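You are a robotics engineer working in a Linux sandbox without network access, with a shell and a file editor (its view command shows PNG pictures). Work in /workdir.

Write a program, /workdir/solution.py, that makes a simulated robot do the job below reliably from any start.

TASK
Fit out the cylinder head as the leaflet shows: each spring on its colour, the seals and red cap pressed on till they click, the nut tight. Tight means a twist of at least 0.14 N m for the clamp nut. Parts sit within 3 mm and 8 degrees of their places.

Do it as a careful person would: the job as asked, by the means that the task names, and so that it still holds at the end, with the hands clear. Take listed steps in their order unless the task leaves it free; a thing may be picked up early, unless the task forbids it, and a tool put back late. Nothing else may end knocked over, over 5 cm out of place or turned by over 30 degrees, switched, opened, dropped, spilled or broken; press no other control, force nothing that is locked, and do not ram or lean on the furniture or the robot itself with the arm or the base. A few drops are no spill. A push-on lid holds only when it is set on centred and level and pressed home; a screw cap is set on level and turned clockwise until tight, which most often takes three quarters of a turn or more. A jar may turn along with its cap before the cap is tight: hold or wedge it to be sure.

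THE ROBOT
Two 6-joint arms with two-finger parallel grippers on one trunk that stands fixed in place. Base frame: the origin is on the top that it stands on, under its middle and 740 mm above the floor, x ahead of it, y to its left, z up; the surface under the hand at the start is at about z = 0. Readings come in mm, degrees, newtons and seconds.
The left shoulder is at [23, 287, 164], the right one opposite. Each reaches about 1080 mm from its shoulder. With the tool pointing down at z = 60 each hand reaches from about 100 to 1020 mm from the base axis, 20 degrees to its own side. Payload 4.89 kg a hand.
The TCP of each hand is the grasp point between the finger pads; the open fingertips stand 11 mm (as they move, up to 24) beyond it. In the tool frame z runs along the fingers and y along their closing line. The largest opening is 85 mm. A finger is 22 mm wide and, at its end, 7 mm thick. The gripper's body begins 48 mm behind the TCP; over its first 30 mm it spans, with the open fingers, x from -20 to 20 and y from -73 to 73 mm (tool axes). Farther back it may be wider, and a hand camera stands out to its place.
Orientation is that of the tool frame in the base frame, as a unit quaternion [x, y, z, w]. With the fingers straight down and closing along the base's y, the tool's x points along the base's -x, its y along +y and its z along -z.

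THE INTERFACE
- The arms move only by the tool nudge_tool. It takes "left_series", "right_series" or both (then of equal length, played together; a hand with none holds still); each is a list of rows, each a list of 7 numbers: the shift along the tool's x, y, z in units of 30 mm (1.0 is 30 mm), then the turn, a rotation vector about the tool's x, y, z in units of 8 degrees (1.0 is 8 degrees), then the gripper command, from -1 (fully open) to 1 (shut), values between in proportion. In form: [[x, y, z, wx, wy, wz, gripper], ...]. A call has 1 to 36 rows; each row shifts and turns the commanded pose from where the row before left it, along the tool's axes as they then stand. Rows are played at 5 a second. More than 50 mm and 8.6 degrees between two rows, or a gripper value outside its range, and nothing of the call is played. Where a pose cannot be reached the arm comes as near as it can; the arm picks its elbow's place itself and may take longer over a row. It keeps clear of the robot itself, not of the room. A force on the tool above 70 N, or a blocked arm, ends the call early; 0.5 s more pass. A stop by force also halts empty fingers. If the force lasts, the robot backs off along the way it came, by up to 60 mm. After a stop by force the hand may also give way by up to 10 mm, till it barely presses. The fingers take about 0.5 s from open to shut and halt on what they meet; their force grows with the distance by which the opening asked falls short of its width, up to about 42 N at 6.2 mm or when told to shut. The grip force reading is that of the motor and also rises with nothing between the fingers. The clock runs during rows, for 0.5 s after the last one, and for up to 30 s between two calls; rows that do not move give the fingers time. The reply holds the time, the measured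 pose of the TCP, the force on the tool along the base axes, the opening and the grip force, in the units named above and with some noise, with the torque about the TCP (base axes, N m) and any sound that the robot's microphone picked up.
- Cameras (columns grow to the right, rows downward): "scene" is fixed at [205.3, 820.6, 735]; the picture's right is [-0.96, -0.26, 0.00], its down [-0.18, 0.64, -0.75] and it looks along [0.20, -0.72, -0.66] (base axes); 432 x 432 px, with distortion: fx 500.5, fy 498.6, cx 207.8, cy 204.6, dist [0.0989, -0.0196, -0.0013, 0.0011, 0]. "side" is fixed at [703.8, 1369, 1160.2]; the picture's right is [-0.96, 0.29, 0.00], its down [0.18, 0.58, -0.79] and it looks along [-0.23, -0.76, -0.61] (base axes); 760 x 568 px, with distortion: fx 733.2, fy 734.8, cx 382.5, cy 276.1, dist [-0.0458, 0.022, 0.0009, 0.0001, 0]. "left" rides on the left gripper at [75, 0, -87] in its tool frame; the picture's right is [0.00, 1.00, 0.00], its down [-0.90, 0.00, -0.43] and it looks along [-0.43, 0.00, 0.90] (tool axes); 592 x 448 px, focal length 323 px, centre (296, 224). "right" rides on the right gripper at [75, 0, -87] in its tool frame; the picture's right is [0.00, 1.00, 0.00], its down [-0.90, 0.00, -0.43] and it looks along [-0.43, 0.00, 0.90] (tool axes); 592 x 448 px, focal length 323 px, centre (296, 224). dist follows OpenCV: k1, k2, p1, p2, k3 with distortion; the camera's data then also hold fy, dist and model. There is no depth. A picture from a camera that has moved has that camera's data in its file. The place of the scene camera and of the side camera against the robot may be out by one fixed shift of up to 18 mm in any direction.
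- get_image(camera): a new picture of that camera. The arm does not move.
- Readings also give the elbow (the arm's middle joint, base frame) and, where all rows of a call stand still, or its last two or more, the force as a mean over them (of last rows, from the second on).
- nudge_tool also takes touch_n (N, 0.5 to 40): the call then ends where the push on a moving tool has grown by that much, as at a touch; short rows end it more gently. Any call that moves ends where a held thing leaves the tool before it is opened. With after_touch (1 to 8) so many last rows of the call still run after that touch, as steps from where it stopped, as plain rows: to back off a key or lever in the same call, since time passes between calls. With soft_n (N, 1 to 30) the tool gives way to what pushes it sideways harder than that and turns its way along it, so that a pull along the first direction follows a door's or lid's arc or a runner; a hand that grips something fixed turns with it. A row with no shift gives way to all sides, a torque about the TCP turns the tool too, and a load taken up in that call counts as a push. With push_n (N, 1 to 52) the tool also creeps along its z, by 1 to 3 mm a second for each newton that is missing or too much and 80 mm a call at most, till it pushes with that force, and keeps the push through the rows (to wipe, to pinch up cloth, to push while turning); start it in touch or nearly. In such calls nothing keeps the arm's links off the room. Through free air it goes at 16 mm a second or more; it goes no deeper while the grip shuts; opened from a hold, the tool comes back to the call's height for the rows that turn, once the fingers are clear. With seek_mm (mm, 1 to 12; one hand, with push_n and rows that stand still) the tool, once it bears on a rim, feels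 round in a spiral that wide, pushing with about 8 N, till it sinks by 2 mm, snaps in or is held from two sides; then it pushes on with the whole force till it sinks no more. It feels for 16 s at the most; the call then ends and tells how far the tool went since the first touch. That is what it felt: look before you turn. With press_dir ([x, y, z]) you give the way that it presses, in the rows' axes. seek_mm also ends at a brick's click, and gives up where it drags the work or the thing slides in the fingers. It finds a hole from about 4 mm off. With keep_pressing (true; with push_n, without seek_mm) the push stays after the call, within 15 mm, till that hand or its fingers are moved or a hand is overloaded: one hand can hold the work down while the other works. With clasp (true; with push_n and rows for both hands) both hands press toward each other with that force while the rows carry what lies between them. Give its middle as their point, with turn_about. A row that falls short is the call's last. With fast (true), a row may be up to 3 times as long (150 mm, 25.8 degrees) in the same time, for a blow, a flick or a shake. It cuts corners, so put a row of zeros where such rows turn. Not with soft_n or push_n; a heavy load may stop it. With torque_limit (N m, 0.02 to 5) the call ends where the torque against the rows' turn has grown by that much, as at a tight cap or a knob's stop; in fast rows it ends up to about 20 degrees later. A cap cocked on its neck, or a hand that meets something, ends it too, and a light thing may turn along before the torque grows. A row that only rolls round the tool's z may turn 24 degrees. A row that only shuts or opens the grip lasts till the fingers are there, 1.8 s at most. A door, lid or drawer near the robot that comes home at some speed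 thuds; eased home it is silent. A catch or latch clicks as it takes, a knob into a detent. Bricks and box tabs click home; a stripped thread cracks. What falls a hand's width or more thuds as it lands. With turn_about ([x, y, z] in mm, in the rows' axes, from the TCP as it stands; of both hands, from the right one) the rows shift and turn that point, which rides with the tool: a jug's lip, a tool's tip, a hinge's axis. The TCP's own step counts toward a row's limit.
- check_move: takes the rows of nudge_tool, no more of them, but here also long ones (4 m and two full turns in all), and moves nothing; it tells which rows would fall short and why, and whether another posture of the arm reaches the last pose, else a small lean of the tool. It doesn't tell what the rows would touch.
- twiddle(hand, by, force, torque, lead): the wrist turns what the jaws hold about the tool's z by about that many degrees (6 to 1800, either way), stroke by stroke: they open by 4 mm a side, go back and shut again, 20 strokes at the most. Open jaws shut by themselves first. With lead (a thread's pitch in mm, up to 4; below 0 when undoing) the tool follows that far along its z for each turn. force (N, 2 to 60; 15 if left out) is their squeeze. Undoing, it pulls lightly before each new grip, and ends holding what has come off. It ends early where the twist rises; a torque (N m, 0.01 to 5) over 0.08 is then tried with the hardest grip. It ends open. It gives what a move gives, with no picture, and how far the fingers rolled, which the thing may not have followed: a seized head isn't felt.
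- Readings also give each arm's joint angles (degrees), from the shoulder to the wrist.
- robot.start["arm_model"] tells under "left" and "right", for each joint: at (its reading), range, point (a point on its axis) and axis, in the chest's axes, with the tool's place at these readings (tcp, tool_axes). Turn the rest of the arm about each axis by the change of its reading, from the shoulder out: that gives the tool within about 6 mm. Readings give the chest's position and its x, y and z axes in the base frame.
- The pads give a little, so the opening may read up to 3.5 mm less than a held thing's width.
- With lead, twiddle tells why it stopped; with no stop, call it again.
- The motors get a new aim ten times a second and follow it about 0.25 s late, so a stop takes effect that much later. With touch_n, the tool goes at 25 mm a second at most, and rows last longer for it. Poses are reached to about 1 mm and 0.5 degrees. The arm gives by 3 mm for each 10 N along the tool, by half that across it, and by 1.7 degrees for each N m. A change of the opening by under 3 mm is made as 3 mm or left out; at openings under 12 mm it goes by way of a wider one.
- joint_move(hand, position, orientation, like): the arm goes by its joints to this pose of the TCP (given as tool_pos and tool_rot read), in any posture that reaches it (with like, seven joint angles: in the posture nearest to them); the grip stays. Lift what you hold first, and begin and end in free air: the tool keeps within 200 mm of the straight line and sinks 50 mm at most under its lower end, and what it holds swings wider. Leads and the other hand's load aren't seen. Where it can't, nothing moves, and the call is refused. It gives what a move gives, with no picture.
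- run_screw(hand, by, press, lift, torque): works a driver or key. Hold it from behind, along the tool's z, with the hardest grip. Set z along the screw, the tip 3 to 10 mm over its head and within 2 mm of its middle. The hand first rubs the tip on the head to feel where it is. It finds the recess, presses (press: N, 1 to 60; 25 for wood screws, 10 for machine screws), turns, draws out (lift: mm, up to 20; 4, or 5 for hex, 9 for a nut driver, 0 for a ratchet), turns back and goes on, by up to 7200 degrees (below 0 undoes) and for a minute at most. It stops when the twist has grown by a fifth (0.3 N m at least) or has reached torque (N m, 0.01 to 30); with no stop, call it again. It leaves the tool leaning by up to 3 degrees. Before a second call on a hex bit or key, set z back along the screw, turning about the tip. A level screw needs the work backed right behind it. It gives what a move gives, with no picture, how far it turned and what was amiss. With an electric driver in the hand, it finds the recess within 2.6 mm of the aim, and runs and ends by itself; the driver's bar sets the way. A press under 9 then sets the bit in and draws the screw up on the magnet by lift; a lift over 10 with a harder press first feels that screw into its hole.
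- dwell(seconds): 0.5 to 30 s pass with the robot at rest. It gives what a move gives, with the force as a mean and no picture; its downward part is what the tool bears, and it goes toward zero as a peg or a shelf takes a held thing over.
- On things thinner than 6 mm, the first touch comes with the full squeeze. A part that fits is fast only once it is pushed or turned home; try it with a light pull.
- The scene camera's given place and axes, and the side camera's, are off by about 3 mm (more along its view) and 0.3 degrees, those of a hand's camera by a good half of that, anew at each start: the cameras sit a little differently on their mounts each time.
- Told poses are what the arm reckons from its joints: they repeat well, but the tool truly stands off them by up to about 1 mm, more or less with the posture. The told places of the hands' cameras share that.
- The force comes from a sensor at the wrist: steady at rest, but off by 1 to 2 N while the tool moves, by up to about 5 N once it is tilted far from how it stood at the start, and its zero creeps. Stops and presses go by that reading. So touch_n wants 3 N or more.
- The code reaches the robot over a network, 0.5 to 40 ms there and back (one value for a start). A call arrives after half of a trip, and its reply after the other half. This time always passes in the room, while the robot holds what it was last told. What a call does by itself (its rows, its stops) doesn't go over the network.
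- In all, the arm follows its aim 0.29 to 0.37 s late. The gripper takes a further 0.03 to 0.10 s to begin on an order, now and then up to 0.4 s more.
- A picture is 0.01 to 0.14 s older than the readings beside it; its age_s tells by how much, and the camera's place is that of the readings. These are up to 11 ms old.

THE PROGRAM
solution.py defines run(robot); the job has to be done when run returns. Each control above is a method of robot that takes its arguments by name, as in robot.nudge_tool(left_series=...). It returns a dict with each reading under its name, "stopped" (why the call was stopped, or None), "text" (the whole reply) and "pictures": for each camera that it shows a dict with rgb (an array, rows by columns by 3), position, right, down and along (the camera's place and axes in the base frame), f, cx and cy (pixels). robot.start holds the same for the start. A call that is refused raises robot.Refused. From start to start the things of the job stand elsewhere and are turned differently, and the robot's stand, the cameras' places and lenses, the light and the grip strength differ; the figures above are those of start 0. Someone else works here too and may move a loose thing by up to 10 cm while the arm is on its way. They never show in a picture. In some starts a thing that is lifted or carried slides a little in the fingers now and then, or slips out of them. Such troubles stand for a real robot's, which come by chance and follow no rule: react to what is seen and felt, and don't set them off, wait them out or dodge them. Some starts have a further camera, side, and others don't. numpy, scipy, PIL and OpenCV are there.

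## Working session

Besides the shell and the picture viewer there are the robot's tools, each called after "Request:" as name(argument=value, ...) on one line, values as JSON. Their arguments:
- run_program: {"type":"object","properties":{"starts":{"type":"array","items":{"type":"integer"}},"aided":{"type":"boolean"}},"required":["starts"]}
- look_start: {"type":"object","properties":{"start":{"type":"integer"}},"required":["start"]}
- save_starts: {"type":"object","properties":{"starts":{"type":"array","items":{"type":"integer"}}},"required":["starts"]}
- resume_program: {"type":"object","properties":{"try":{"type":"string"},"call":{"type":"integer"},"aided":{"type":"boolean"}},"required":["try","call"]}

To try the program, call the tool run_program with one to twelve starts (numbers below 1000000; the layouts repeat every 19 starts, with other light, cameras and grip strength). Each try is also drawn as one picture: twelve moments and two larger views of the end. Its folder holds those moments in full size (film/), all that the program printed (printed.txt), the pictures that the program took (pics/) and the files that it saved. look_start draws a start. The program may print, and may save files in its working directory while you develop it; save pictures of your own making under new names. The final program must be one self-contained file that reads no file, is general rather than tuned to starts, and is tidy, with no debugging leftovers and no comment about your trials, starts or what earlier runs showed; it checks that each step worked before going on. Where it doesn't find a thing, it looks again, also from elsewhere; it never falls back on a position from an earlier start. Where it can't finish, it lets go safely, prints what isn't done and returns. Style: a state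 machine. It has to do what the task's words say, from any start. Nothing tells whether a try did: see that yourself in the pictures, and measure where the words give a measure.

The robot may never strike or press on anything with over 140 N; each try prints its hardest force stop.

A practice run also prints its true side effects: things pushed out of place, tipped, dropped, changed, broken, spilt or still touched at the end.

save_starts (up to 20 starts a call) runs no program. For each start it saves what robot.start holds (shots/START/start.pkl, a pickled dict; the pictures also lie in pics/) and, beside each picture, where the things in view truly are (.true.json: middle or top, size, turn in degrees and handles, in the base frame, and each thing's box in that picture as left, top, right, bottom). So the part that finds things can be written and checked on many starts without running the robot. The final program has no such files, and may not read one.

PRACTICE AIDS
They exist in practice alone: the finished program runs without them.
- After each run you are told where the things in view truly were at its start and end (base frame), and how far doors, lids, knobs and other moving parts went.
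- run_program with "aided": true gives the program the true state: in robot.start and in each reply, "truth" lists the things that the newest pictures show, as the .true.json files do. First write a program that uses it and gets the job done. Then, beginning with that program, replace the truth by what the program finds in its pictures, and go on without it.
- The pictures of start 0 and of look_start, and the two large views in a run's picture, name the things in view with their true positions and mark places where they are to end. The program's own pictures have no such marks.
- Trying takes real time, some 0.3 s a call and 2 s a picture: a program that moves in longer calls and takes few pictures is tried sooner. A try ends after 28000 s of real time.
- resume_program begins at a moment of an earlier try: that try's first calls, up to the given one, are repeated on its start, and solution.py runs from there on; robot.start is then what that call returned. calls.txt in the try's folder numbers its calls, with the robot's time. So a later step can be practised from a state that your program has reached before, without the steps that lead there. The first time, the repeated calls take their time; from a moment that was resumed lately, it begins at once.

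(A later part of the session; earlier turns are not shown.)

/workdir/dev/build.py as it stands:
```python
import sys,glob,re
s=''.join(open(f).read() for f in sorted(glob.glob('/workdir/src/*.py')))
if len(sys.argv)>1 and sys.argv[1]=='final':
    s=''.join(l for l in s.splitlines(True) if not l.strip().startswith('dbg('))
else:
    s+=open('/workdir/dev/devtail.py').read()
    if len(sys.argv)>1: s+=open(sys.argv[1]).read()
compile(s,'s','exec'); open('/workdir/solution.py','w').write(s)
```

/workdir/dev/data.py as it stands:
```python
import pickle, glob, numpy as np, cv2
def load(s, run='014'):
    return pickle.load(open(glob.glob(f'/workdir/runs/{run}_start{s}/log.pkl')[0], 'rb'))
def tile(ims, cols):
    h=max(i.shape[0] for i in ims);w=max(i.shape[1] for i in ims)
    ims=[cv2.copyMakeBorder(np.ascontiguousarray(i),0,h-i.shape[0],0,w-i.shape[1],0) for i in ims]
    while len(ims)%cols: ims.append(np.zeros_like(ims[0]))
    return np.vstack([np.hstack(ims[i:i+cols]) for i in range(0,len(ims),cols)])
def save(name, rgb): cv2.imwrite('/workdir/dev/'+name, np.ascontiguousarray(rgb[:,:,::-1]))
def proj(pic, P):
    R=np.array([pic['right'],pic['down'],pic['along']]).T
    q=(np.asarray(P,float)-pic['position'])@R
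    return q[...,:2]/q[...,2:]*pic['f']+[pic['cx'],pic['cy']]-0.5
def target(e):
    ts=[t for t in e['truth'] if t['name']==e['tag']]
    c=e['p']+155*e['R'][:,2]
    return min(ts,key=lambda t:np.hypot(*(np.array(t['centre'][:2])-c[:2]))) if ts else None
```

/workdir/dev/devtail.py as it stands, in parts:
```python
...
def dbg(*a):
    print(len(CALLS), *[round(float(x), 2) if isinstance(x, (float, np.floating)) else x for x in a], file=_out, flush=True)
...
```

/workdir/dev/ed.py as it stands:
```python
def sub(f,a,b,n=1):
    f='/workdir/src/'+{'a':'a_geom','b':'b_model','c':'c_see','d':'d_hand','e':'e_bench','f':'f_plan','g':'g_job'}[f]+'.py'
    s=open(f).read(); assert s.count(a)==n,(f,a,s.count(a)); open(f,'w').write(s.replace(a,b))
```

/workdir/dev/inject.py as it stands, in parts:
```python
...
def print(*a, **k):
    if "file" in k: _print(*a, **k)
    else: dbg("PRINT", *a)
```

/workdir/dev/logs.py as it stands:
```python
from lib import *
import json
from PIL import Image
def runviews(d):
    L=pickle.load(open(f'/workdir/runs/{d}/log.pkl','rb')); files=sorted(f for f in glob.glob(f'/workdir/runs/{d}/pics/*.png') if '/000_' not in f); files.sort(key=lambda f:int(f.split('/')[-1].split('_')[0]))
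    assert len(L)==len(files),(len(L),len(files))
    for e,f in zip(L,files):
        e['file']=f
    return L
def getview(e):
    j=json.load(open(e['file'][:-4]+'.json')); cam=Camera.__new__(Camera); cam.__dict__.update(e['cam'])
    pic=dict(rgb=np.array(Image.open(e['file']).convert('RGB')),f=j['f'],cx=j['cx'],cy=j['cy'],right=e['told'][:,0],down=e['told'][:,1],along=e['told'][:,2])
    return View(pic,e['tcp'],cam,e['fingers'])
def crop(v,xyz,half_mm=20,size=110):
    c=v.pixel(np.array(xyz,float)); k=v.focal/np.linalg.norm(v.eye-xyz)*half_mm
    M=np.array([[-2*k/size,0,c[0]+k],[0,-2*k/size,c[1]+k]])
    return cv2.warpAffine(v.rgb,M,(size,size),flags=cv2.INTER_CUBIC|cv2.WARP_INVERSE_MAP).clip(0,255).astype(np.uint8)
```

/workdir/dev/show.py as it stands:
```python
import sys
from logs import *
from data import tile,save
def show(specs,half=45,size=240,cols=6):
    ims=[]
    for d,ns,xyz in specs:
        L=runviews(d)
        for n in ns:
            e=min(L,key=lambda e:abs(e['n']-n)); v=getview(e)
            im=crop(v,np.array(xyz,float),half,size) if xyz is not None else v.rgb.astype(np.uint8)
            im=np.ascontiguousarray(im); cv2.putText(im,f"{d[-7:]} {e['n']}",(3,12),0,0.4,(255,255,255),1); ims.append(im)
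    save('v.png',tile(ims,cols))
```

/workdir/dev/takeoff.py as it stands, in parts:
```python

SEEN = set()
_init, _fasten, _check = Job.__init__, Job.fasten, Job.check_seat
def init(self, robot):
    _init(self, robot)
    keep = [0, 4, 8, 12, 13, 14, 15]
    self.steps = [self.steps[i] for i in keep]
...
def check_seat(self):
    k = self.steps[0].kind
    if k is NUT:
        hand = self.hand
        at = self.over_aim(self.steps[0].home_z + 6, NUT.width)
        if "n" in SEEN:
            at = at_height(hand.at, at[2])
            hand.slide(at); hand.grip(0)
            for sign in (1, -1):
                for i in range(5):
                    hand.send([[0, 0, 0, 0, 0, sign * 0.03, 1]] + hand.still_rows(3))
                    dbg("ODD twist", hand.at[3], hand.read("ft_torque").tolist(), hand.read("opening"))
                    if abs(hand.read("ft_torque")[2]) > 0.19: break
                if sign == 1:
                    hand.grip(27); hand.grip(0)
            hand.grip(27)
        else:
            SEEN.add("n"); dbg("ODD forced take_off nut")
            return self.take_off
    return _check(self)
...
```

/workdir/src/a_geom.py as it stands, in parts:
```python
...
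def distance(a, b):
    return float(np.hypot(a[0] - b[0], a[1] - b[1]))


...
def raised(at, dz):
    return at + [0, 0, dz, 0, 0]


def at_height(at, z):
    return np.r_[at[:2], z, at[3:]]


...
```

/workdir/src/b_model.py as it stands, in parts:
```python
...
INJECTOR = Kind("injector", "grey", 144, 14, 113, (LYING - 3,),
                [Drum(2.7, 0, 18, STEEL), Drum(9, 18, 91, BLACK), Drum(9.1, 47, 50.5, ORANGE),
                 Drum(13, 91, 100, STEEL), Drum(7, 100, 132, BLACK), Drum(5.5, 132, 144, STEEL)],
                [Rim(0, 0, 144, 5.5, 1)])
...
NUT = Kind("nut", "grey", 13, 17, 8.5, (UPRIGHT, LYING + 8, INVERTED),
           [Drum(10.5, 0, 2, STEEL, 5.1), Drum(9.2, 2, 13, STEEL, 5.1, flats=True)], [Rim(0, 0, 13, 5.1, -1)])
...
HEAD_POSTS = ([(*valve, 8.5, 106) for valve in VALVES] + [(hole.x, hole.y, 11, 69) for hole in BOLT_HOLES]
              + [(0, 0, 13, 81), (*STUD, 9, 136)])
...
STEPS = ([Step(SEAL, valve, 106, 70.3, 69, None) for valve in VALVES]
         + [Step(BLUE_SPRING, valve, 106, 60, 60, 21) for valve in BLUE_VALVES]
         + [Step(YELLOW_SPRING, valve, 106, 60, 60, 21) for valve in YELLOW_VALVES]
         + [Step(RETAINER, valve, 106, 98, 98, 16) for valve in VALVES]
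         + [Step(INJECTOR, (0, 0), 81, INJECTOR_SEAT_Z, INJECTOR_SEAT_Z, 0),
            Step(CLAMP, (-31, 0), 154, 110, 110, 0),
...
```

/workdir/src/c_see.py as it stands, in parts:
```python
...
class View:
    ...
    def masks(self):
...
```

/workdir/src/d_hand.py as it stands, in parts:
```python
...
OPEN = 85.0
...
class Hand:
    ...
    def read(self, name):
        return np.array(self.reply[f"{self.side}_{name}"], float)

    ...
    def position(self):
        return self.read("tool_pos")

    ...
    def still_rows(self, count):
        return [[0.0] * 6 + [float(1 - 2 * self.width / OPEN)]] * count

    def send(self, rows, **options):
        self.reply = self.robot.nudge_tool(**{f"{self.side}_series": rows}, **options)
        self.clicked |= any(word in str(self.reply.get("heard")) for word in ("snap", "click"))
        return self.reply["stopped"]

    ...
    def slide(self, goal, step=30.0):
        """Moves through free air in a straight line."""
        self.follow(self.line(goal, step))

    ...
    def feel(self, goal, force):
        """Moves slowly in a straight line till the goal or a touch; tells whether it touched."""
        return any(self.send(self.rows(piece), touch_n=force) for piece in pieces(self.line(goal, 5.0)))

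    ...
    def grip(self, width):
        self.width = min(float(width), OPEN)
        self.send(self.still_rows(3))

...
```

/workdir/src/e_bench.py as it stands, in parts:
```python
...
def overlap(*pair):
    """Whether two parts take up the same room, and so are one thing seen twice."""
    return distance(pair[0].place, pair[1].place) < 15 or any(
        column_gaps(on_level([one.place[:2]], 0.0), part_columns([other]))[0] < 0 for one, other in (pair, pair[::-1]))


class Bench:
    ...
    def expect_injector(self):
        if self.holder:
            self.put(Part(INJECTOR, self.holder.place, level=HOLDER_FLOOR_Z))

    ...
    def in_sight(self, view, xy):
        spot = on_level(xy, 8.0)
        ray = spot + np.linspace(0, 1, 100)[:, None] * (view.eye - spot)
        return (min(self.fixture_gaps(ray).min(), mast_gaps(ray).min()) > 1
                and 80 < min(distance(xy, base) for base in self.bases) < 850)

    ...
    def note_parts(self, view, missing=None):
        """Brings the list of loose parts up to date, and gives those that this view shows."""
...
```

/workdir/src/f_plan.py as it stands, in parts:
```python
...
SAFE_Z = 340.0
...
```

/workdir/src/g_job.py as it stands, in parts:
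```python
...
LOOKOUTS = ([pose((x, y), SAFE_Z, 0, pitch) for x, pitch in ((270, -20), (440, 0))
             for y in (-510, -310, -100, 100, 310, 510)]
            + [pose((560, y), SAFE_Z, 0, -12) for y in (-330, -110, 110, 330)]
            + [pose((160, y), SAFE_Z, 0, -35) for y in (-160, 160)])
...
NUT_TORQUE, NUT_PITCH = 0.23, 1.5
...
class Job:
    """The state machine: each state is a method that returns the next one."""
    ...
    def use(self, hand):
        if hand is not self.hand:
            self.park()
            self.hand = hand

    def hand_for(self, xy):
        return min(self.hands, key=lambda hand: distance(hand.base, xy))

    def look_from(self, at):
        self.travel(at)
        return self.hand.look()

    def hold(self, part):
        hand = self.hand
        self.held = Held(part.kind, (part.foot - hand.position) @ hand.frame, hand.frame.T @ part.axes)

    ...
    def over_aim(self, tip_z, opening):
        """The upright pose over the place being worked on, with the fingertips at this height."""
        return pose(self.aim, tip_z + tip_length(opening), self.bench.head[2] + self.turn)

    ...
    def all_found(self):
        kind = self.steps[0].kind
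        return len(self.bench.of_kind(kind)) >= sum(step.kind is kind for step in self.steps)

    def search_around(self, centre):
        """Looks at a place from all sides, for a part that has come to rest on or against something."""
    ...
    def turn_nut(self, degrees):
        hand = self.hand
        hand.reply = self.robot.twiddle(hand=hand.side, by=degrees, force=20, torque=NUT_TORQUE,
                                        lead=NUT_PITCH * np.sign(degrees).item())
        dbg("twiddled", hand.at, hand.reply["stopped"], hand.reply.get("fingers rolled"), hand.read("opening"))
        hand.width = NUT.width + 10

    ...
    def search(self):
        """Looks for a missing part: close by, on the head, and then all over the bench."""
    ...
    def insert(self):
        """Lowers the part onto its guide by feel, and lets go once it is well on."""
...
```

Request:
run_program(starts=[3,7], aided=true)

```text
start 3: the program ran to its end; ended at 1083 s after 700 calls; force stops 0; side effects: none; picture: runs/034_start3/film.png
truly, at the start (base frame, mm): inlet spring middle [423.0, 134.0, 22.0], turned 144.0 degrees; valve retainer middle [558.0, -94.0, 6.0], turned 141.0 degrees; inlet spring middle [178.0, 1.0, 22.0], turned 134.0 degrees; valve retainer middle [417.0, 389.0, 6.0], turned -69.0 degrees; exhaust spring middle [532.0, 284.0, 22.0], turned 168.0 degrees; valve retainer middle [236.0, 362.0, 6.0], turned -87.0 degrees; exhaust spring middle [192.0, 193.0, 22.0], turned -177.0 degrees; valve retainer middle [490.0, 187.0, 6.0], turned 22.0 degrees; pencil injector middle [450.0, -190.0, 76.0], turned -90.0 degrees; injector clamp middle [234.0, -372.0, 5.0], turned 51.0 degrees; stem seal middle [237.0, -110.0, 8.0],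 turned -96.0 degrees; stem seal middle [279.0, -143.0, 8.0], turned 97.0 degrees; stem seal middle [548.0, 29.0, 8.0], turned -2.0 degrees; stem seal middle [482.0, -58.0, 8.0], turned -163.0 degrees; clamp nut middle [402.0, -270.0, 7.0], turned -4.0 degrees; injector cap middle [501.0, -102.0, 9.0], turned -1.0 degrees
truly, at the end (base frame, mm): inlet spring middle [402.0, 35.0, 82.0], turned -122.0 degrees; valve retainer middle [558.0, -94.0, 6.0], turned 141.0 degrees; inlet spring middle [178.0, 1.0, 22.0], turned 134.0 degrees; valve retainer middle [417.0, 389.0, 6.0], turned -69.0 degrees; exhaust spring middle [532.0, 284.0, 22.0], turned 168.0 degrees; valve retainer middle [401.0, 36.0, 104.0], turned -74.0 degrees; exhaust spring middle [192.0, 193.0, 22.0], turned -177.0 degrees; valve retainer middle [490.0, 187.0, 6.0], turned 22.0 degrees; pencil injector middle [370.0, 0.0, 82.0], turned -108.0 degrees; injector clamp middle [340.0, 0.0, 115.0], turned -90.0 degrees; stem seal middle [237.0, -110.0, 8.0], turned -96.0 degrees; stem seal middle [402.0, 35.0, 77.0], turned 34.0 degrees; stem seal middle [548.0, 29.0, 8.0], turned -2.0 degrees; stem seal middle [482.0, -58.0, 8.0], turned -163.0 degrees; clamp nut middle [308.0, 0.0, 127.0], turned -42.0 degrees; injector cap middle [501.0, -102.0, 9.0], turned -1.0 degrees
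Setback: the nut can't be taken off
Not done: nut
Not done: cap

start 7: the program ran to its end; ended at 1536 s after 1017 calls; force stops 0; side effects: none; picture: runs/034_start7/film.png
truly, at the start (base frame, mm): inlet spring middle [244.0, 302.0, 22.0], turned 40.0 degrees; valve retainer middle [264.0, -144.0, 6.0], turned -27.0 degrees; inlet spring middle [346.0, 371.0, 22.0], turned 118.0 degrees; valve retainer middle [347.0, 437.0, 6.0], turned -48.0 degrees; exhaust spring middle [373.0, 145.0, 22.0], turned -111.0 degrees; valve retainer middle [371.0, 288.0, 6.0], turned 100.0 degrees; exhaust spring middle [301.0, 197.0, 22.0], turned -146.0 degrees; valve retainer middle [499.0, 230.0, 6.0], turned -141.0 degrees; pencil injector middle [450.0, -190.0, 76.0], turned -90.0 degrees; injector clamp middle [573.0, -130.0, 5.0], turned -165.0 degrees; stem seal middle [277.0, -245.0, 8.0], turned 76.0 degrees; stem seal middle [155.0, -370.0, 8.0], turned -57.0 degrees; stem seal middle [487.0, -369.0, 8.0], turned -113.0 degrees; stem seal middle [357.0, -199.0, 8.0], turned -55.0 degrees; clamp nut middle [337.0, -270.0, 7.0], turned -3.0 degrees; injector cap middle [400.0, -132.0, 9.0], turned 36.0 degrees
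truly, at the end (base frame, mm): inlet spring middle [402.0, 35.0, 82.0], turned 118.0 degrees; valve retainer middle [241.0, -97.0, 6.0], turned -21.0 degrees; inlet spring middle [346.0, 371.0, 22.0], turned 118.0 degrees; valve retainer middle [402.0, 35.0, 104.0], turned -85.0 degrees; exhaust spring middle [373.0, 145.0, 22.0], turned -111.0 degrees; valve retainer middle [371.0, 288.0, 6.0], turned 100.0 degrees; exhaust spring middle [301.0, 197.0, 22.0], turned -146.0 degrees; valve retainer middle [499.0, 230.0, 6.0], turned -141.0 degrees; pencil injector middle [370.0, 0.0, 82.0], turned -103.0 degrees; injector clamp middle [340.0, 0.0, 115.0], turned -89.0 degrees; stem seal middle [277.0, -245.0, 8.0], turned 76.0 degrees; stem seal middle [155.0, -370.0, 8.0], turned -57.0 degrees; stem seal middle [487.0, -369.0, 8.0], turned -113.0 degrees; stem seal middle [402.0, 35.0, 77.0], turned -134.0 degrees; clamp nut middle [308.0, 0.0, 127.0], turned -39.0 degrees; injector cap middle [400.0, -132.0, 9.0], turned 36.0 degrees
Setback: stopped in row 5 (right hand): the held thing left the tool
Setback: the nut can't be taken off
Setback: the fingers did not close on the nut
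Setback: the fingers did not close on the nut
Setback: the fingers did not close on the nut
Setback: the fingers did not close on the nut
Setback: the fingers did not close on the nut
Setback: the fingers did not close on the nut
Setback: the fingers did not close on the nut
Not done: nut
Not done: cap
```

```bash
cd /workdir; python dev/brief.py 034 900; for s in 3 7; do grep -A22 "state insert nut" runs/034_start$s/dbg.txt | cut -c1-260; done; grep -n "twiddle" -A2 runs/034_start3/calls.txt | tail -12 | cut -c1-300
```

```text
034_start3 LEFT 2 nut {91 ODD forced take_off seal} take_ put_d {183 ODD forced take_off blue spring} take_ put_d {288 ODD forced take_off retainer} take_ put_d {376 ODD forced take_off injector} take_ stand put_d {491 ODD forced take_off clamp} take_ put_d {575 ODD forced take_off nut} take_ <580 take_off: the nut can't be taken off> searc r98/0.39 searc r98/0.42 r98/0.33 searc r98/0.41 searc r98/0.39 searc r98/0.35 searc r98/0.22 searc r98/0.42 searc r98/0.32 searc r98/0.4 searc r98/0.41 searc
034_start7 LEFT 2 nut {86 ODD forced take_off seal} take_ put_d {214 ODD forced take_off blue spring} take_ put_d 
  293 SLIP carry {329 ODD forced take_off retainer} take_ put_d {411 ODD forced take_off injector} take_ stand {490 ODD forced take_off clamp} take_ put_d {581 ODD forced take_off nut} take_ <586 take_off: the nut can't be taken off> searc 626:stray 6 75 [378.03 -66.75 70.5 ] 0.0 0.85 <646 pick: the fingers did not close on the nut> searc 682:stray 6 75 [378.03 -66.75 70.5 ] 0.0 0.85 <696 pick: the fingers did not close on the nut> searc 730:stray 6 105 [429.03 -6.75 73.5 ] 275.29 0.85 <745 pick: the fingers did not close on the nut> searc 788:stray 6 135 [429.03 -6.75 79.5 ] 138.46 0.85 <805 pick: the fingers did not close on the nut> searc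 849:stray 6 60 [429.03 -3.75 79.5 ] 270.0 0.85 <868 pick: the fingers did not close on the nut> searc 908:stray 6 15 [429.03 -6.75 79.5 ] 288.0 0.85 <923 pick: the fingers did not close on the nut> searc 964:stray 6 75 [378.03 -66.75 70.5 ] 0.0 0.85 
555 state insert nut
563 felt [-0.2   0.49  3.3 ] [ 0.5 -1.3  1.4]
564    stopped: nudge_tool stopped in row 4 (right hand): it sank and bears again, or is held from two sides; the commanded pose is now the measured one [430.8, 519.7, 340.0] [308.2, -0.4, 157.0]
564    pushed 10 [ 1.1 -0.1  0.1] [308.2  -0.4 157. ] 16.7
564 sought [-0.17 -0.13 -0.29] [ 1.1 -0.1  0.1]
566 state fasten nut
566 state tighten nut
568 twiddled [308.6    0.5  153.8    0.12  -0.35] None 720.0 26.0
570 twiddled [308.5   -0.2  152.    -0.23   1.03] None 720.0 26.0
572 twiddled [308.8   -0.2  149.4    0.34  -0.46] None 720.0 26.0
574    stopped: twiddle the twist at the wrist rose to the torque asked for [430.8, 519.7, 340.0] [308.6, 0.1, 150.2]
574 twiddled [308.6    0.1  150.2  -11.71  -0.32] the twist at the wrist rose to the torque asked for 8.0 26.0
575 state check_seat nut
575 ODD forced take_off nut
575 state take_off nut
579    stopped: twiddle the jaws are shut, and hold nothing [430.8, 519.7, 340.0] [309.1, 0.2, 159.7]
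579 twiddled [309.1    0.2  159.7   -0.     0.34] the jaws are shut, and hold nothing 0.0 0.0
580 PRINT Setback: the nut can't be taken off
580 state recover nut
582 state choose nut
582 state search nut
585 state choose nut
585 state inspect nut
562 state insert nut
570 felt [ 0.07 -0.15  0.3 ] [-0.1  0.   1.5]
572 state fasten nut
572 state tighten nut
574 twiddled [307.4   -0.1  155.2    0.12   0.8 ] None 720.0 25.9
576 twiddled [307.8    0.1  152.1    0.     0.46] None 720.0 25.9
578 twiddled [308.2   -0.1  149.2   -0.34   0.34] None 720.0 25.9
580    stopped: twiddle the twist at the wrist rose to the torque asked for [430.1, 520.1, 339.8] [307.0, 0.1, 150.0]
580 twiddled [307.     0.1  150.    -8.49  -0.01] the twist at the wrist rose to the torque asked for 1.0 25.9
581 state check_seat nut
581 ODD forced take_off nut
581 state take_off nut
585    stopped: twiddle the jaws are shut, and hold nothing [430.1, 520.1, 339.8] [308.5, 0.2, 160.3]
585 twiddled [308.5    0.2  160.3    0.34  -0.23] the jaws are shut, and hold nothing 0.0 0.0
586 PRINT Setback: the nut can't be taken off
586 state recover nut
588 state choose nut
588 state search nut
626 stray 6 75 [378.03 -66.75  70.5 ] 0.0 0.85
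626 state choose nut
629 state inspect nut
630 plan nut [378.03 -66.75   0.  ] 75 Grasp(at=array([378.03, -60.75,  89.9 ,  90.  ,   0.  ]), width=13, opening=np.float64(36.0), swing=0)
630 state pick nut
569-569 808.8 s nudge_tool
570:570 858.2 s twiddle
571-571 859.2 s nudge_tool
572:572 908.3 s twiddle
573-573 909.4 s nudge_tool
574:574 920.7 s twiddle
575-575 922.3 s nudge_tool
576-576 923.5 s nudge_tool
--
579:579 929.3 s twiddle
580-580 930.5 s nudge_tool
581-581 932.0 s nudge_tool
```

```bash
cd /workdir; grep "recognised 98" runs/034_start3/dbg.txt | cut -c1-100; cd dev; python - <<'E'
from show import *
import re
T=[l for l in open('/workdir/runs/034_start3/dbg.txt') if 'recognised 98' in l][:6]
show([('034_start3',[int(l.split()[0])],(*np.array(re.search(r'\[(.*?)\]',l)[1].split(),float)[:2],5)) for l in T],40,200,6)
E
```

```text
591 recognised 98 [ 239.03 -234.    396.15] 0.39
599 recognised 98 [187.03 -89.96 232.3 ] 0.42
604 recognised 98 [ 204.5  -600.67  227.92] 0.33
620 recognised 98 [ 241.37 -241.06  465.38] 0.41
630 recognised 98 [ 240.12 -240.91  475.16] 0.39
637 recognised 98 [ 359.63 -377.45  181.55] 0.35
645 recognised 98 [ 361.94 -662.99  -69.64] 0.22
661 recognised 98 [ 241.37 -240.44  462.4 ] 0.42
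672 recognised 98 [ 242.81 -238.96  463.92] 0.32
682 recognised 98 [ 239.86 -238.59  463.57] 0.4
692 recognised 98 [ 241.94 -241.36  463.57] 0.41
```

View /workdir/dev/v.png

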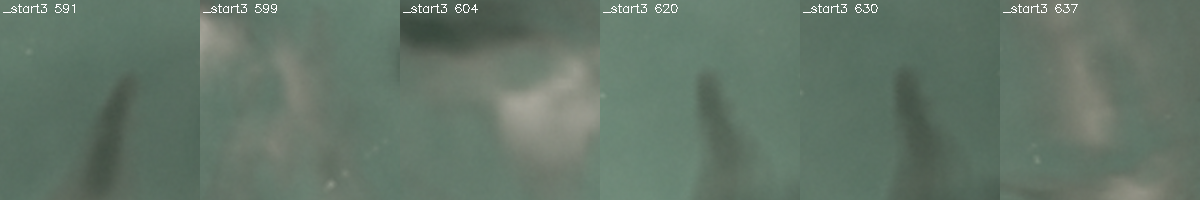

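```bash
cd /workdir/dev; python - <<'E'
from ed import sub
sub('c','''        mask = self.masks[kind.colour]
        if kind.colour == "grey" and kind is not NUT:
''','''        mask = self.masks[kind.colour]
        if kind.colour == "grey":
''')
sub('e','''        self.posts = list(HEAD_POSTS)
''','''        self.posts = list(HEAD_POSTS)
        self.ruled_out = []
''')
sub('e','''            if not self.in_sight(view, part.place[:2]):
                continue
            slant''','''            ruled_out = part.kind is missing and any(overlap(part, other) for other in self.ruled_out)
            if ruled_out or not self.in_sight(view, part.place[:2]):
                continue
            slant''')
sub('g','''        """Looks for a missing part: close by, on the head, and then all over the bench."""
        kind, start = self.steps[0].kind, self.hand.position
        self.hand.width, self.searched = OPEN, True
        lookouts = [at_height(self.hand.at, SAFE_Z)] + sorted(LOOKOUTS, key=lambda at: distance(at, start))
        for count, at in enumerate(lookouts):
            self.use(self.hand_for(at) if count else self.hand)
            with contextlib.suppress(NoWay):
                self.bench.note_parts(self.look_from(at), missing=kind)
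            if count == 3 and not self.all_found():
                self.search_around(self.bench.head[:2])
            if count == 6 and not self.all_found():
                self.search_around(self.part.place[:2] if self.part else start[:2])
            if self.all_found():
                return self.choose
        if kind is INJECTOR:
            self.bench.expect_injector()
''','''        """Looks for a missing part: close by, all over the mat, and then on and against things."""
        kind, first, start = self.steps[0].kind, self.hand, at_height(self.hand.at, SAFE_Z)
        self.hand.width, self.searched = OPEN, True
        lookouts = sorted(((self.hand_for(at), at) for at in LOOKOUTS),
                          key=lambda lookout: (lookout[0] is not first, distance(lookout[1], start)))
        for hand, at in [(first, start)] + lookouts:
            self.use(hand)
            with contextlib.suppress(NoWay):
                self.bench.note_parts(self.look_from(at), missing=kind)
            if self.all_found():
                return self.choose
        for centre in (self.bench.head, start if self.lost_at is None else self.lost_at):
            self.search_around(centre[:2])
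            if self.all_found():
                return self.choose
        if kind is INJECTOR:
            self.bench.expect_injector()
        self.bench.ruled_out = []
''')
sub('g','''            if part is None:
                self.searched = False
''','''            if part is None:
                self.bench.ruled_out.append(self.part)
                self.searched = False
''')
sub('g','''        self.part = self.grasp = self.held = self.aim = self.turn = None
''','''        self.part = self.grasp = self.held = self.lost_at = None
        self.aim = self.turn = self.foot_z = None
''')
sub('g','''        if not holding:
            self.held = None
''','''        if not holding:
            self.held, self.lost_at = None, hand.position
''')
sub('g','''        self.hold(part)
        if swing is None:
''','''        self.hold(part)
        self.bench.ruled_out = []
        if swing is None:
''')
sub('g','''        self.on_head, self.fastenings = True, 0
''','''        self.on_head, self.fastenings, self.foot_z = True, 0, step.rest_z
''')
sub('g','''        proud = hand.position[2] - home[2]
''','''        proud = hand.position[2] - home[2]
        self.foot_z = step.home_z + proud
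''')
sub('g','''        at = self.over_aim(step.rest_z + kind.pinch_z - 2, kind.width)
        hand.grip(kind.width + 12)
        hand.slide(raised(at, 30))
        hand.feel(at, 6)
        if kind is NUT:
            self.turn_nut(-1800)
        hand.grip(0)
''','''        at = self.over_aim(self.foot_z + kind.pinch_z - 2, kind.width)
        hand.grip(kind.width + 12)
        hand.slide(raised(at, 30))
        hand.feel(at, 6)
        for _ in range(5 if kind is NUT else 0):
            if self.turn_nut(-720, 3 * NUT_TORQUE):
                break
        hand.grip(0)
''')
sub('g','level=step.rest_z + hand.position[2] - at[2]','level=self.foot_z + hand.position[2] - at[2]')
sub('g','''raised(hand.at, step.entry_z - step.rest_z + 10), 25)''','''raised(at, step.entry_z - self.foot_z + 10), 25)''')
sub('g','''    def turn_nut(self, degrees):
        hand = self.hand
        hand.reply = self.robot.twiddle(hand=hand.side, by=degrees, force=20, torque=NUT_TORQUE,
''','''    def turn_nut(self, degrees, torque):
        """Tells why the turning ended early, if it did."""
        hand = self.hand
        hand.reply = self.robot.twiddle(hand=hand.side, by=degrees, force=20, torque=torque,
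''')
sub('g','''        hand.width = NUT.width + 10
''','''        hand.width = NUT.width + 10
        return hand.reply["stopped"] or ""
''')
sub('g','''            self.turn_nut(720)
            if "torque asked for" in str(hand.reply["stopped"]):
''','''            if "torque asked for" in self.turn_nut(720, NUT_TORQUE):
''')
E
python - <<'E'
s=open('/workdir/dev/takeoff.py').read()
s=s.replace("keep = [0, 4, 8, 12, 13, 14, 15]","keep = [12, 13, 14, 15]").replace("SEEN = set()","SEEN = {'injector', 'clamp'}")
s=s.replace('''dbg("ODD forced take_off nut")
''','''dbg("ODD forced take_off nut"); _check(self); self.steps.insert(0, STEPS[14]); self.on_head = True
''')
open('/workdir/dev/takeoff.py','w').write(s)
E
cd ..; python dev/build.py dev/takeoff.py
```

```text
(no output)
```

Request:
run_program(starts=[3,7], aided=true)

```text
start 3: the program ran to its end; ended at 1011 s after 379 calls; force stops 0; side effects: none; picture: runs/035_start3/film.png
truly, at the start (base frame, mm): inlet spring middle [423.0, 134.0, 22.0], turned 144.0 degrees; valve retainer middle [558.0, -94.0, 6.0], turned 141.0 degrees; inlet spring middle [178.0, 1.0, 22.0], turned 134.0 degrees; valve retainer middle [417.0, 389.0, 6.0], turned -69.0 degrees; exhaust spring middle [532.0, 284.0, 22.0], turned 168.0 degrees; valve retainer middle [236.0, 362.0, 6.0], turned -87.0 degrees; exhaust spring middle [192.0, 193.0, 22.0], turned -177.0 degrees; valve retainer middle [490.0, 187.0, 6.0], turned 22.0 degrees; pencil injector middle [450.0, -190.0, 76.0], turned -90.0 degrees; injector clamp middle [234.0, -372.0, 5.0], turned 51.0 degrees; stem seal middle [237.0, -110.0, 8.0], turned -96.0 degrees; stem seal middle [279.0, -143.0, 8.0], turned 97.0 degrees; stem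 seal middle [548.0, 29.0, 8.0], turned -2.0 degrees; stem seal middle [482.0, -58.0, 8.0], turned -163.0 degrees; clamp nut middle [402.0, -270.0, 7.0], turned -4.0 degrees; injector cap middle [501.0, -102.0, 9.0], turned -1.0 degrees
truly, at the end (base frame, mm): inlet spring middle [423.0, 134.0, 22.0], turned 144.0 degrees; valve retainer middle [558.0, -94.0, 6.0], turned 141.0 degrees; inlet spring middle [178.0, 1.0, 22.0], turned 134.0 degrees; valve retainer middle [417.0, 389.0, 6.0], turned -69.0 degrees; exhaust spring middle [532.0, 284.0, 22.0], turned 168.0 degrees; valve retainer middle [236.0, 362.0, 6.0], turned -87.0 degrees; exhaust spring middle [192.0, 193.0, 22.0], turned -177.0 degrees; valve retainer middle [490.0, 187.0, 6.0], turned 22.0 degrees; pencil injector middle [370.0, 0.0, 82.0], turned -106.0 degrees; injector clamp middle [340.0, 0.0, 115.0], turned -90.0 degrees; stem seal middle [237.0, -110.0, 8.0], turned -96.0 degrees; stem seal middle [279.0, -143.0, 8.0], turned 97.0 degrees; stem seal middle [548.0, 29.0, 8.0], turned -2.0 degrees; stem seal middle [482.0, -58.0, 8.0], turned -163.0 degrees; clamp nut middle [308.0, 0.0, 127.0], turned -39.0 degrees; injector cap middle [370.0, 0.0, 151.0], turned 34.0 degrees

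start 7: the program ran to its end; ended at 984 s after 382 calls; force stops 0; side effects: none; picture: runs/035_start7/film.png
truly, at the start (base frame, mm): inlet spring middle [244.0, 302.0, 22.0], turned 40.0 degrees; valve retainer middle [264.0, -144.0, 6.0], turned -27.0 degrees; inlet spring middle [346.0, 371.0, 22.0], turned 118.0 degrees; valve retainer middle [347.0, 437.0, 6.0], turned -48.0 degrees; exhaust spring middle [373.0, 145.0, 22.0], turned -111.0 degrees; valve retainer middle [371.0, 288.0, 6.0], turned 100.0 degrees; exhaust spring middle [301.0, 197.0, 22.0], turned -146.0 degrees; valve retainer middle [499.0, 230.0, 6.0], turned -141.0 degrees; pencil injector middle [450.0, -190.0, 76.0], turned -90.0 degrees; injector clamp middle [573.0, -130.0, 5.0], turned -165.0 degrees; stem seal middle [277.0, -245.0, 8.0], turned 76.0 degrees; stem seal middle [155.0, -370.0, 8.0], turned -57.0 degrees; stem seal middle [487.0, -369.0, 8.0], turned -113.0 degrees; stem seal middle [357.0, -199.0, 8.0], turned -55.0 degrees; clamp nut middle [337.0, -270.0, 7.0], turned -3.0 degrees; injector cap middle [400.0, -132.0, 9.0], turned 36.0 degrees
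truly, at the end (base frame, mm): inlet spring middle [244.0, 302.0, 22.0], turned 40.0 degrees; valve retainer middle [264.0, -144.0, 6.0], turned -27.0 degrees; inlet spring middle [346.0, 371.0, 22.0], turned 118.0 degrees; valve retainer middle [347.0, 437.0, 6.0], turned -48.0 degrees; exhaust spring middle [373.0, 145.0, 22.0], turned -111.0 degrees; valve retainer middle [371.0, 288.0, 6.0], turned 100.0 degrees; exhaust spring middle [301.0, 197.0, 22.0], turned -146.0 degrees; valve retainer middle [499.0, 230.0, 6.0], turned -141.0 degrees; pencil injector middle [370.0, 0.0, 82.0], turned -99.0 degrees; injector clamp middle [340.0, -1.0, 115.0], turned -90.0 degrees; stem seal middle [277.0, -245.0, 8.0], turned 76.0 degrees; stem seal middle [155.0, -370.0, 8.0], turned -57.0 degrees; stem seal middle [487.0, -369.0, 8.0], turned -113.0 degrees; stem seal middle [357.0, -199.0, 8.0], turned -55.0 degrees; clamp nut middle [308.0, -1.0, 127.0], turned -99.0 degrees; injector cap middle [370.0, 0.0, 151.0], turned -116.0 degrees
Setback: the fingers did not close on the clamp
```

```bash
cd /workdir; for s in 3 7; do grep "twiddled\|ODD\|state take\|state put\| top " runs/035_start$s/dbg.txt | cut -c1-200; done; grep -h "heard" runs/035_start*/dbg.txt | sort -k2 | cut -d' ' -f2- | uniq -c
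```

```text
94 top True [ 0.55  0.73 -0.6 ] 0.0
114 state put_down clamp
147 injector top [-0.17  0.12  0.  ]
161 top True [ 1.19 -0.08 -0.7 ] 0.0
199 twiddled [309.2    0.1  154.4   -0.34  -0.57] None 720.0 26.0
201 twiddled [309.1    0.2  152.7   -0.12   0.8 ] None 720.0 26.0
203 twiddled [308.7   -0.2  148.8   -0.23   0.8 ] None 720.0 26.0
205 twiddled [307.7   -0.1  151.    -7.57  -0.11] the twist at the wrist rose to the torque asked for 1.0 26.0
206 ODD forced take_off nut
215 top True [ 0.    0.23 -0.3 ] 13.2
216 state take_off nut
220 twiddled [ 308.7    -0.4   153.7  -180.92   -0.34] None -720.0 26.8
221 twiddled [ 308.4    -0.5   156.3  -180.92    0.35] None -720.0 26.0
222 twiddled [ 309.1    -0.3   159.6  -180.92    0.8 ] None -720.0 26.0
223 twiddled [ 308.9    -0.2   165.2  -160.77    0.92] it has come off its thread and is still held -200.0 16.7
225 state put_back nut
225 state put_down nut
262 twiddled [308.6   -0.   154.3   -0.57  -0.46] None 720.0 26.0
264 twiddled [308.6   -0.1  151.7    0.23  -0.12] None 720.0 26.0
266 twiddled [309.    -0.2  148.8   -0.57  -0.23] None 720.0 26.0
268 twiddled [308.6   -0.6  150.5   -8.83   0.12] the twist at the wrist rose to the torque asked for 1.0 26.0
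272 ODD twist -8.95 [0.14, 0.09, -0.1] 16.7
273 ODD twist -9.06 [0.14, 0.08, -0.04] 16.7
274 ODD twist -9.4 [0.05, 0.02, 0.16] 16.7
275 ODD twist -9.4 [0.1, 0.15, 0.11] 16.7
276 ODD twist -9.64 [0.09, 0.04, 0.19] 16.7
279 ODD twist -9.52 [0.1, 0.02, 0.06] 16.7
280 ODD twist -9.52 [0.17, 0.11, 0.1] 16.7
281 ODD twist -9.29 [0.04, 0.22, -0.06] 16.7
282 ODD twist -9.18 [0.16, 0.12, -0.06] 16.7
283 ODD twist -8.95 [0.02, 0.05, -0.1] 16.7
291 top True [ 0.4  -0.12 -0.2 ] 13.2
316 injector top [-0.17  0.27  0.  ]
327 ODD forced take_off cap
327 state take_off cap
332 state put_back cap
332 state put_down cap
359 injector top [-0.16  0.35  0.  ]
374 top True [ 0.34 -0.6   0.9 ] 0.0
376 top pressed True [ 0.14 -0.   -0.3 ] [ 0.6 -0.6  1.5]
95 top True [ 0.49  0.09 -0.7 ] 0.0
142 injector top [-0.05 -0.24  0.  ]
156 top True [ 0.39  0.13 -0.8 ] 0.0
191 twiddled [308.    -0.   157.1   -0.46  -0.69] None 720.0 25.9
193 twiddled [308.2   -0.2  151.9   -0.    -0.46] None 720.0 25.9
195 twiddled [308.2   -0.1  149.3    0.23   0.34] None 720.0 25.9
197 twiddled [307.9   -0.3  150.3  -10.44   0.  ] the twist at the wrist rose to the torque asked for 1.0 25.9
198 ODD forced take_off nut
204 top True [-0.02  0.46 -0.3 ] 13.1
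205 state take_off nut
209 twiddled [ 307.3    -0.3   153.1  -179.89    0.46] None -720.0 28.0
210 twiddled [ 307.8     0.1   155.9  -180.46    0.57] None -720.0 25.9
211 twiddled [ 308.      0.1   158.6  -180.46    0.34] None -720.0 25.9
212 twiddled [ 308.1    -0.2   164.7  -160.41    0.36] it has come off its thread and is still held -200.0 16.8
214 state put_back nut
214 state put_down nut
260 twiddled [307.8   -0.2  154.1   -0.46   0.23] None 720.0 25.9
262 twiddled [307.8   -0.1  153.     0.11   0.46] None 720.0 25.9
264 twiddled [307.8   -0.3  148.3    0.11   0.46] None 720.0 25.9
266 twiddled [307.7   -0.5  150.4   -8.72  -0.11] the twist at the wrist rose to the torque asked for 1.0 25.9
270 ODD twist -8.72 [0.05, -0.11, -0.03] 17.3
271 ODD twist -9.06 [0.06, -0.18, 0.07] 17.3
272 ODD twist -9.18 [0.06, -0.11, 0.0] 17.3
273 ODD twist -9.52 [0.02, -0.14, 0.14] 16.8
274 ODD twist -9.64 [0.07, -0.14, 0.08] 16.8
277 ODD twist -9.76 [0.06, -0.1, -0.15] 16.8
278 ODD twist -9.76 [0.03, -0.1, -0.11] 16.8
279 ODD twist -9.4 [0.0, -0.14, -0.12] 16.8
280 ODD twist -9.06 [0.04, -0.05, -0.17] 16.8
281 ODD twist -9.06 [0.03, -0.1, -0.17] 17.3
286 top True [ 0.4   0.52 -0.3 ] 13.1
311 injector top [-0.1  -0.09  0.  ]
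321 ODD forced take_off cap
321 state take_off cap
326 state put_back cap
326 state put_down cap
359 injector top [-0.05 -0.03  0.  ]
378 top True [ 0.47  1.01 -0.6 ] 0.0
378 top pressed True [ 0.47  1.01 -0.6 ] [ 0.3 -0.4  1.3]
      2    heard: snap
```

```bash
cd /workdir/dev; cat > nutmeasure.py <<'E'

_init, _check = Job.__init__, Job.check_seat
def init(self, robot):
    _init(self, robot)
    self.steps = [self.steps[i] for i in (12, 13, 14)]
    self.sign = 1 if robot.start["pictures"]["left"]["rgb"].sum() % 2 else -1
def nut_yaw(self):
    out = []
    for cam in (self.hand.side, "scene"):
        r = self.robot.get_image(camera=cam)
        out += [t for t in r["truth"] if t["name"] == "clamp nut"]
        if out: return {k: out[0][k] for k in ("yaw", "centre")}
def check_seat(self):
    if self.steps[0].kind is NUT:
        hand = self.hand
        dbg("ODD before", nut_yaw(self))
        at = at_height(hand.at, self.over_aim(self.steps[0].home_z + 5, NUT.width)[2])
        hand.slide(at)
        def torque():
            v = []
            for _ in range(14):
                hand.send(hand.still_rows(1)); v.append(hand.read("ft_torque")[2])
            return round(float(np.mean(v)), 3), round(float(np.std(v)), 3)
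        dbg("ODD zero", torque())
        for sign, most in ((1, 0.36), (-1, 0.6)):
            hand.grip(0)
            for i in range(16):
                hand.send([[0, 0, 0, 0, 0, sign * 0.04, 1]] + hand.still_rows(3))
                t = torque()
                dbg("ODD twist", sign, hand.at[3], t, hand.read("opening"), nut_yaw(self))
                if abs(t[0]) > most: break
            hand.grip(27)
    return _check(self)
Job.__init__, Job.check_seat = init, check_seat
E
cd ..; python dev/build.py dev/nutmeasure.py
```

```text
(no output)
```

Request:
run_program(starts=[8], aided=true)

```text
start 8: the program ran to its end; ended at 931 s after 734 calls; force stops 0; side effects: none; picture: runs/036_start8/film.png
truly, at the start (base frame, mm): inlet spring middle [305.0, 416.0, 22.0], turned 169.0 degrees; valve retainer middle [185.0, -121.0, 6.0], turned 41.0 degrees; inlet spring middle [167.0, 222.0, 22.0], turned 70.0 degrees; valve retainer middle [462.0, 370.0, 6.0], turned 142.0 degrees; exhaust spring middle [403.0, 191.0, 22.0], turned -169.0 degrees; valve retainer middle [320.0, 177.0, 6.0], turned -165.0 degrees; exhaust spring middle [279.0, 270.0, 22.0], turned 175.0 degrees; valve retainer middle [387.0, 247.0, 6.0], turned 163.0 degrees; pencil injector middle [450.0, -140.0, 76.0], turned -90.0 degrees; injector clamp middle [546.0, -152.0, 5.0], turned -102.0 degrees; stem seal middle [442.0, -208.0, 8.0], turned -176.0 degrees; stem seal middle [315.0, -113.0, 8.0], turned 120.0 degrees; stem seal middle [358.0, -302.0, 8.0], turned 103.0 degrees; stem seal middle [227.0, -304.0, 8.0], turned -13.0 degrees; clamp nut middle [261.0, -173.0, 7.0], turned 90.0 degrees; injector cap middle [448.0, -375.0, 9.0], turned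 -175.0 degrees
truly, at the end (base frame, mm): inlet spring middle [305.0, 416.0, 22.0], turned 169.0 degrees; valve retainer middle [185.0, -121.0, 6.0], turned 41.0 degrees; inlet spring middle [167.0, 222.0, 22.0], turned 70.0 degrees; valve retainer middle [462.0, 370.0, 6.0], turned 142.0 degrees; exhaust spring middle [403.0, 191.0, 22.0], turned -169.0 degrees; valve retainer middle [320.0, 177.0, 6.0], turned -165.0 degrees; exhaust spring middle [279.0, 270.0, 22.0], turned 175.0 degrees; valve retainer middle [387.0, 247.0, 6.0], turned 163.0 degrees; pencil injector middle [370.0, 50.0, 82.0], turned -107.0 degrees; injector clamp middle [340.0, 50.0, 115.0], turned -90.0 degrees; stem seal middle [442.0, -208.0, 8.0], turned -176.0 degrees; stem seal middle [315.0, -113.0, 8.0], turned 120.0 degrees; stem seal middle [358.0, -302.0, 8.0], turned 103.0 degrees; stem seal middle [227.0, -304.0, 8.0], turned -13.0 degrees; clamp nut middle [308.0, 50.0, 127.0], turned 82.0 degrees; injector cap middle [448.0, -375.0, 9.0], turned -175.0 degrees
Setback: the fingers did not close on the clamp
```

```bash
cd /workdir; grep "twiddled\|ODD\|heard" runs/036_start8/dbg.txt | cut -c1-200
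```

```text
182 twiddled [308.1   49.8  155.6   -0.12  -0.8 ] None 720.0 25.8
184 twiddled [307.6   50.1  152.2    0.34   0.57] None 720.0 25.8
186 twiddled [308.    50.7  148.6    0.23   0.8 ] None 720.0 25.8
188 twiddled [308.1   49.5  151.1   -8.15  -0.24] the twist at the wrist rose to the torque asked for 0.0 25.8
190 ODD before {'yaw': 81.0, 'centre': [308.0, 50.0, 127.0]}
205 ODD zero (0.022, 0.004)
222 ODD twist 1 -8.26 (-0.024, 0.021) 17.3 {'yaw': 81.0, 'centre': [308.0, 50.0, 127.0]}
238 ODD twist 1 -8.72 (0.044, 0.026) 16.7 {'yaw': 81.0, 'centre': [308.0, 50.0, 127.0]}
254 ODD twist 1 -8.72 (0.011, 0.022) 16.7 {'yaw': 81.0, 'centre': [308.0, 50.0, 127.0]}
270 ODD twist 1 -9.06 (0.109, 0.02) 16.7 {'yaw': 81.0, 'centre': [308.0, 50.0, 127.0]}
286 ODD twist 1 -9.52 (0.122, 0.019) 17.3 {'yaw': 81.0, 'centre': [308.0, 50.0, 127.0]}
302 ODD twist 1 -9.76 (0.139, 0.018) 17.3 {'yaw': 81.0, 'centre': [308.0, 50.0, 127.0]}
318 ODD twist 1 -10.1 (0.144, 0.03) 17.3 {'yaw': 80.0, 'centre': [308.0, 50.0, 127.0]}
334 ODD twist 1 -10.1 (0.131, 0.021) 17.3 {'yaw': 80.0, 'centre': [308.0, 50.0, 127.0]}
350 ODD twist 1 -10.67 (0.163, 0.047) 17.3 {'yaw': 80.0, 'centre': [308.0, 50.0, 127.0]}
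366 ODD twist 1 -11.02 (0.158, 0.021) 17.3 {'yaw': 80.0, 'centre': [308.0, 50.0, 127.0]}
382 ODD twist 1 -11.25 (0.151, 0.023) 17.3 {'yaw': 79.0, 'centre': [308.0, 50.0, 127.0]}
398 ODD twist 1 -11.59 (0.158, 0.036) 17.3 {'yaw': 79.0, 'centre': [308.0, 50.0, 127.0]}
414 ODD twist 1 -11.93 (0.164, 0.025) 17.3 {'yaw': 79.0, 'centre': [308.0, 50.0, 127.0]}
430 ODD twist 1 -12.17 (0.171, 0.027) 17.3 {'yaw': 79.0, 'centre': [308.0, 50.0, 127.0]}
446 ODD twist 1 -12.52 (0.176, 0.029) 17.3 {'yaw': 78.0, 'centre': [308.0, 50.0, 127.0]}
462 ODD twist 1 -12.74 (0.169, 0.027) 17.3 {'yaw': 78.0, 'centre': [308.0, 50.0, 127.0]}
480 ODD twist -1 -12.63 (0.102, 0.028) 17.3 {'yaw': 78.0, 'centre': [308.0, 50.0, 127.0]}
496 ODD twist -1 -12.63 (0.124, 0.02) 17.3 {'yaw': 78.0, 'centre': [308.0, 50.0, 127.0]}
512 ODD twist -1 -12.05 (0.035, 0.038) 16.7 {'yaw': 78.0, 'centre': [308.0, 50.0, 127.0]}
528 ODD twist -1 -12.05 (0.057, 0.028) 16.7 {'yaw': 78.0, 'centre': [308.0, 50.0, 127.0]}
544 ODD twist -1 -11.59 (0.018, 0.025) 16.7 {'yaw': 78.0, 'centre': [308.0, 50.0, 127.0]}
560 ODD twist -1 -11.14 (-0.011, 0.03) 16.7 {'yaw': 79.0, 'centre': [308.0, 50.0, 127.0]}
576 ODD twist -1 -11.14 (0.025, 0.018) 16.7 {'yaw': 79.0, 'centre': [308.0, 50.0, 127.0]}
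592 ODD twist -1 -10.67 (-0.016, 0.03) 16.7 {'yaw': 79.0, 'centre': [308.0, 50.0, 127.0]}
608 ODD twist -1 -10.21 (-0.016, 0.045) 17.3 {'yaw': 79.0, 'centre': [308.0, 50.0, 127.0]}
624 ODD twist -1 -10.21 (0.013, 0.021) 16.7 {'yaw': 79.0, 'centre': [308.0, 50.0, 127.0]}
640 ODD twist -1 -9.76 (-0.014, 0.041) 16.7 {'yaw': 80.0, 'centre': [308.0, 50.0, 127.0]}
656 ODD twist -1 -9.4 (-0.014, 0.035) 17.3 {'yaw': 80.0, 'centre': [308.0, 50.0, 127.0]}
672 ODD twist -1 -8.83 (-0.011, 0.042) 17.3 {'yaw': 81.0, 'centre': [308.0, 50.0, 127.0]}
688 ODD twist -1 -8.83 (0.016, 0.023) 16.7 {'yaw': 81.0, 'centre': [308.0, 50.0, 127.0]}
704 ODD twist -1 -8.49 (-0.009, 0.033) 16.7 {'yaw': 81.0, 'centre': [308.0, 50.0, 127.0]}
720 ODD twist -1 -8.02 (-0.016, 0.045) 17.3 {'yaw': 82.0, 'centre': [308.0, 50.0, 127.0]}
```

```bash
cd /workdir; sed -n 186,194p runs/036_start8/calls.txt; cat > solution.py <<'E'
import numpy as np
from scipy.spatial.transform import Rotation
def run(robot):
    def send(rows, **k):
        return robot.nudge_tool(right_series=rows, **k)
    def yaw(r):
        f = Rotation.from_quat(r["right_tool_rot"]).as_matrix(); return round(float(np.degrees(np.arctan2(f[1, 1], f[0, 1])) - 90), 1)
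    def nut():
        t = [t for t in robot.get_image(camera="right")["truth"] if t["name"] in ("clamp nut", "injector clamp")]
        return [(x["yaw"], x["centre"][2]) for x in t]
    r = send([[0, 0, 0, 0, 0, 0, 1]] * 4)
    print(r["right_tool_pos"], r["right_opening"], r["right_grip_force"], nut())
    out = open("dbg.txt", "w")
    for i in range(40):
        r = send([[0, 0, 0, 0, 0, 0.125, 1]] * 2)
        first = r["right_ft_torque"][2]; heard = r.get("heard")
        v = [send([[0, 0, 0, 0, 0, 0, 1]])["right_ft_torque"][2] for _ in range(4)]
        print(i, yaw(r), first, v, round(np.mean(v), 3), r["right_opening"], heard, r["stopped"], nut() if i % 2 else "", file=out, flush=True)
        if heard or np.mean(v) > 1.5: break
E
```

```text
186 413.3 s twiddle
187 414.4 s nudge_tool
188 426.5 s twiddle
189 428.2 s nudge_tool
190 428.3 s get_image
191 429.4 s nudge_tool
192 430.3 s nudge_tool
193 431.2 s nudge_tool
194 432.1 s nudge_tool
```

Request:
resume_program(try="036_start8", call=188, aided=true)

```text
start 8: the program ran to its end; ended at 621 s after 222 calls; force stops 0; side effects: vh nut is still touched; picture: runs/037_start8/film.png
truly, at the start (base frame, mm): inlet spring middle [305.0, 416.0, 22.0], turned 169.0 degrees; valve retainer middle [185.0, -121.0, 6.0], turned 41.0 degrees; inlet spring middle [167.0, 222.0, 22.0], turned 70.0 degrees; valve retainer middle [462.0, 370.0, 6.0], turned 142.0 degrees; exhaust spring middle [403.0, 191.0, 22.0], turned -169.0 degrees; valve retainer middle [320.0, 177.0, 6.0], turned -165.0 degrees; exhaust spring middle [279.0, 270.0, 22.0], turned 175.0 degrees; valve retainer middle [387.0, 247.0, 6.0], turned 163.0 degrees; pencil injector middle [450.0, -140.0, 76.0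], turned -90.0 degrees; injector clamp middle [546.0, -152.0, 5.0], turned -102.0 degrees; stem seal middle [442.0, -208.0, 8.0], turned -176.0 degrees; stem seal middle [315.0, -113.0, 8.0], turned 120.0 degrees; stem seal middle [358.0, -302.0, 8.0], turned 103.0 degrees; stem seal middle [227.0, -304.0, 8.0], turned -13.0 degrees; clamp nut middle [261.0, -173.0, 7.0], turned 90.0 degrees; injector cap middle [448.0, -375.0, 9.0], turned -175.0 degrees
truly, at the end (base frame, mm): inlet spring middle [305.0, 416.0, 22.0], turned 169.0 degrees; valve retainer middle [185.0, -121.0, 6.0], turned 41.0 degrees; inlet spring middle [167.0, 222.0, 22.0], turned 70.0 degrees; valve retainer middle [462.0, 370.0, 6.0], turned 142.0 degrees; exhaust spring middle [403.0, 191.0, 22.0], turned -169.0 degrees; valve retainer middle [320.0, 177.0, 6.0], turned -165.0 degrees; exhaust spring middle [279.0, 270.0, 22.0], turned 175.0 degrees; valve retainer middle [387.0, 247.0, 6.0], turned 163.0 degrees; pencil injector middle [370.0, 49.0, 82.0], turned -108.0 degrees; injector clamp middle [340.0, 49.0, 115.0], turned -91.0 degrees; stem seal middle [442.0, -208.0, 8.0], turned -176.0 degrees; stem seal middle [315.0, -113.0, 8.0], turned 120.0 degrees; stem seal middle [358.0, -302.0, 8.0], turned 103.0 degrees; stem seal middle [227.0, -304.0, 8.0], turned -13.0 degrees; clamp nut middle [308.0, 50.0, 127.0], turned 66.0 degrees; injector cap middle [448.0, -375.0, 9.0], turned -175.0 degrees
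[308.1, 49.5, 151.0] 17.3 52.0 [(-90.0, 115.0), (81.0, 127.0)]
```

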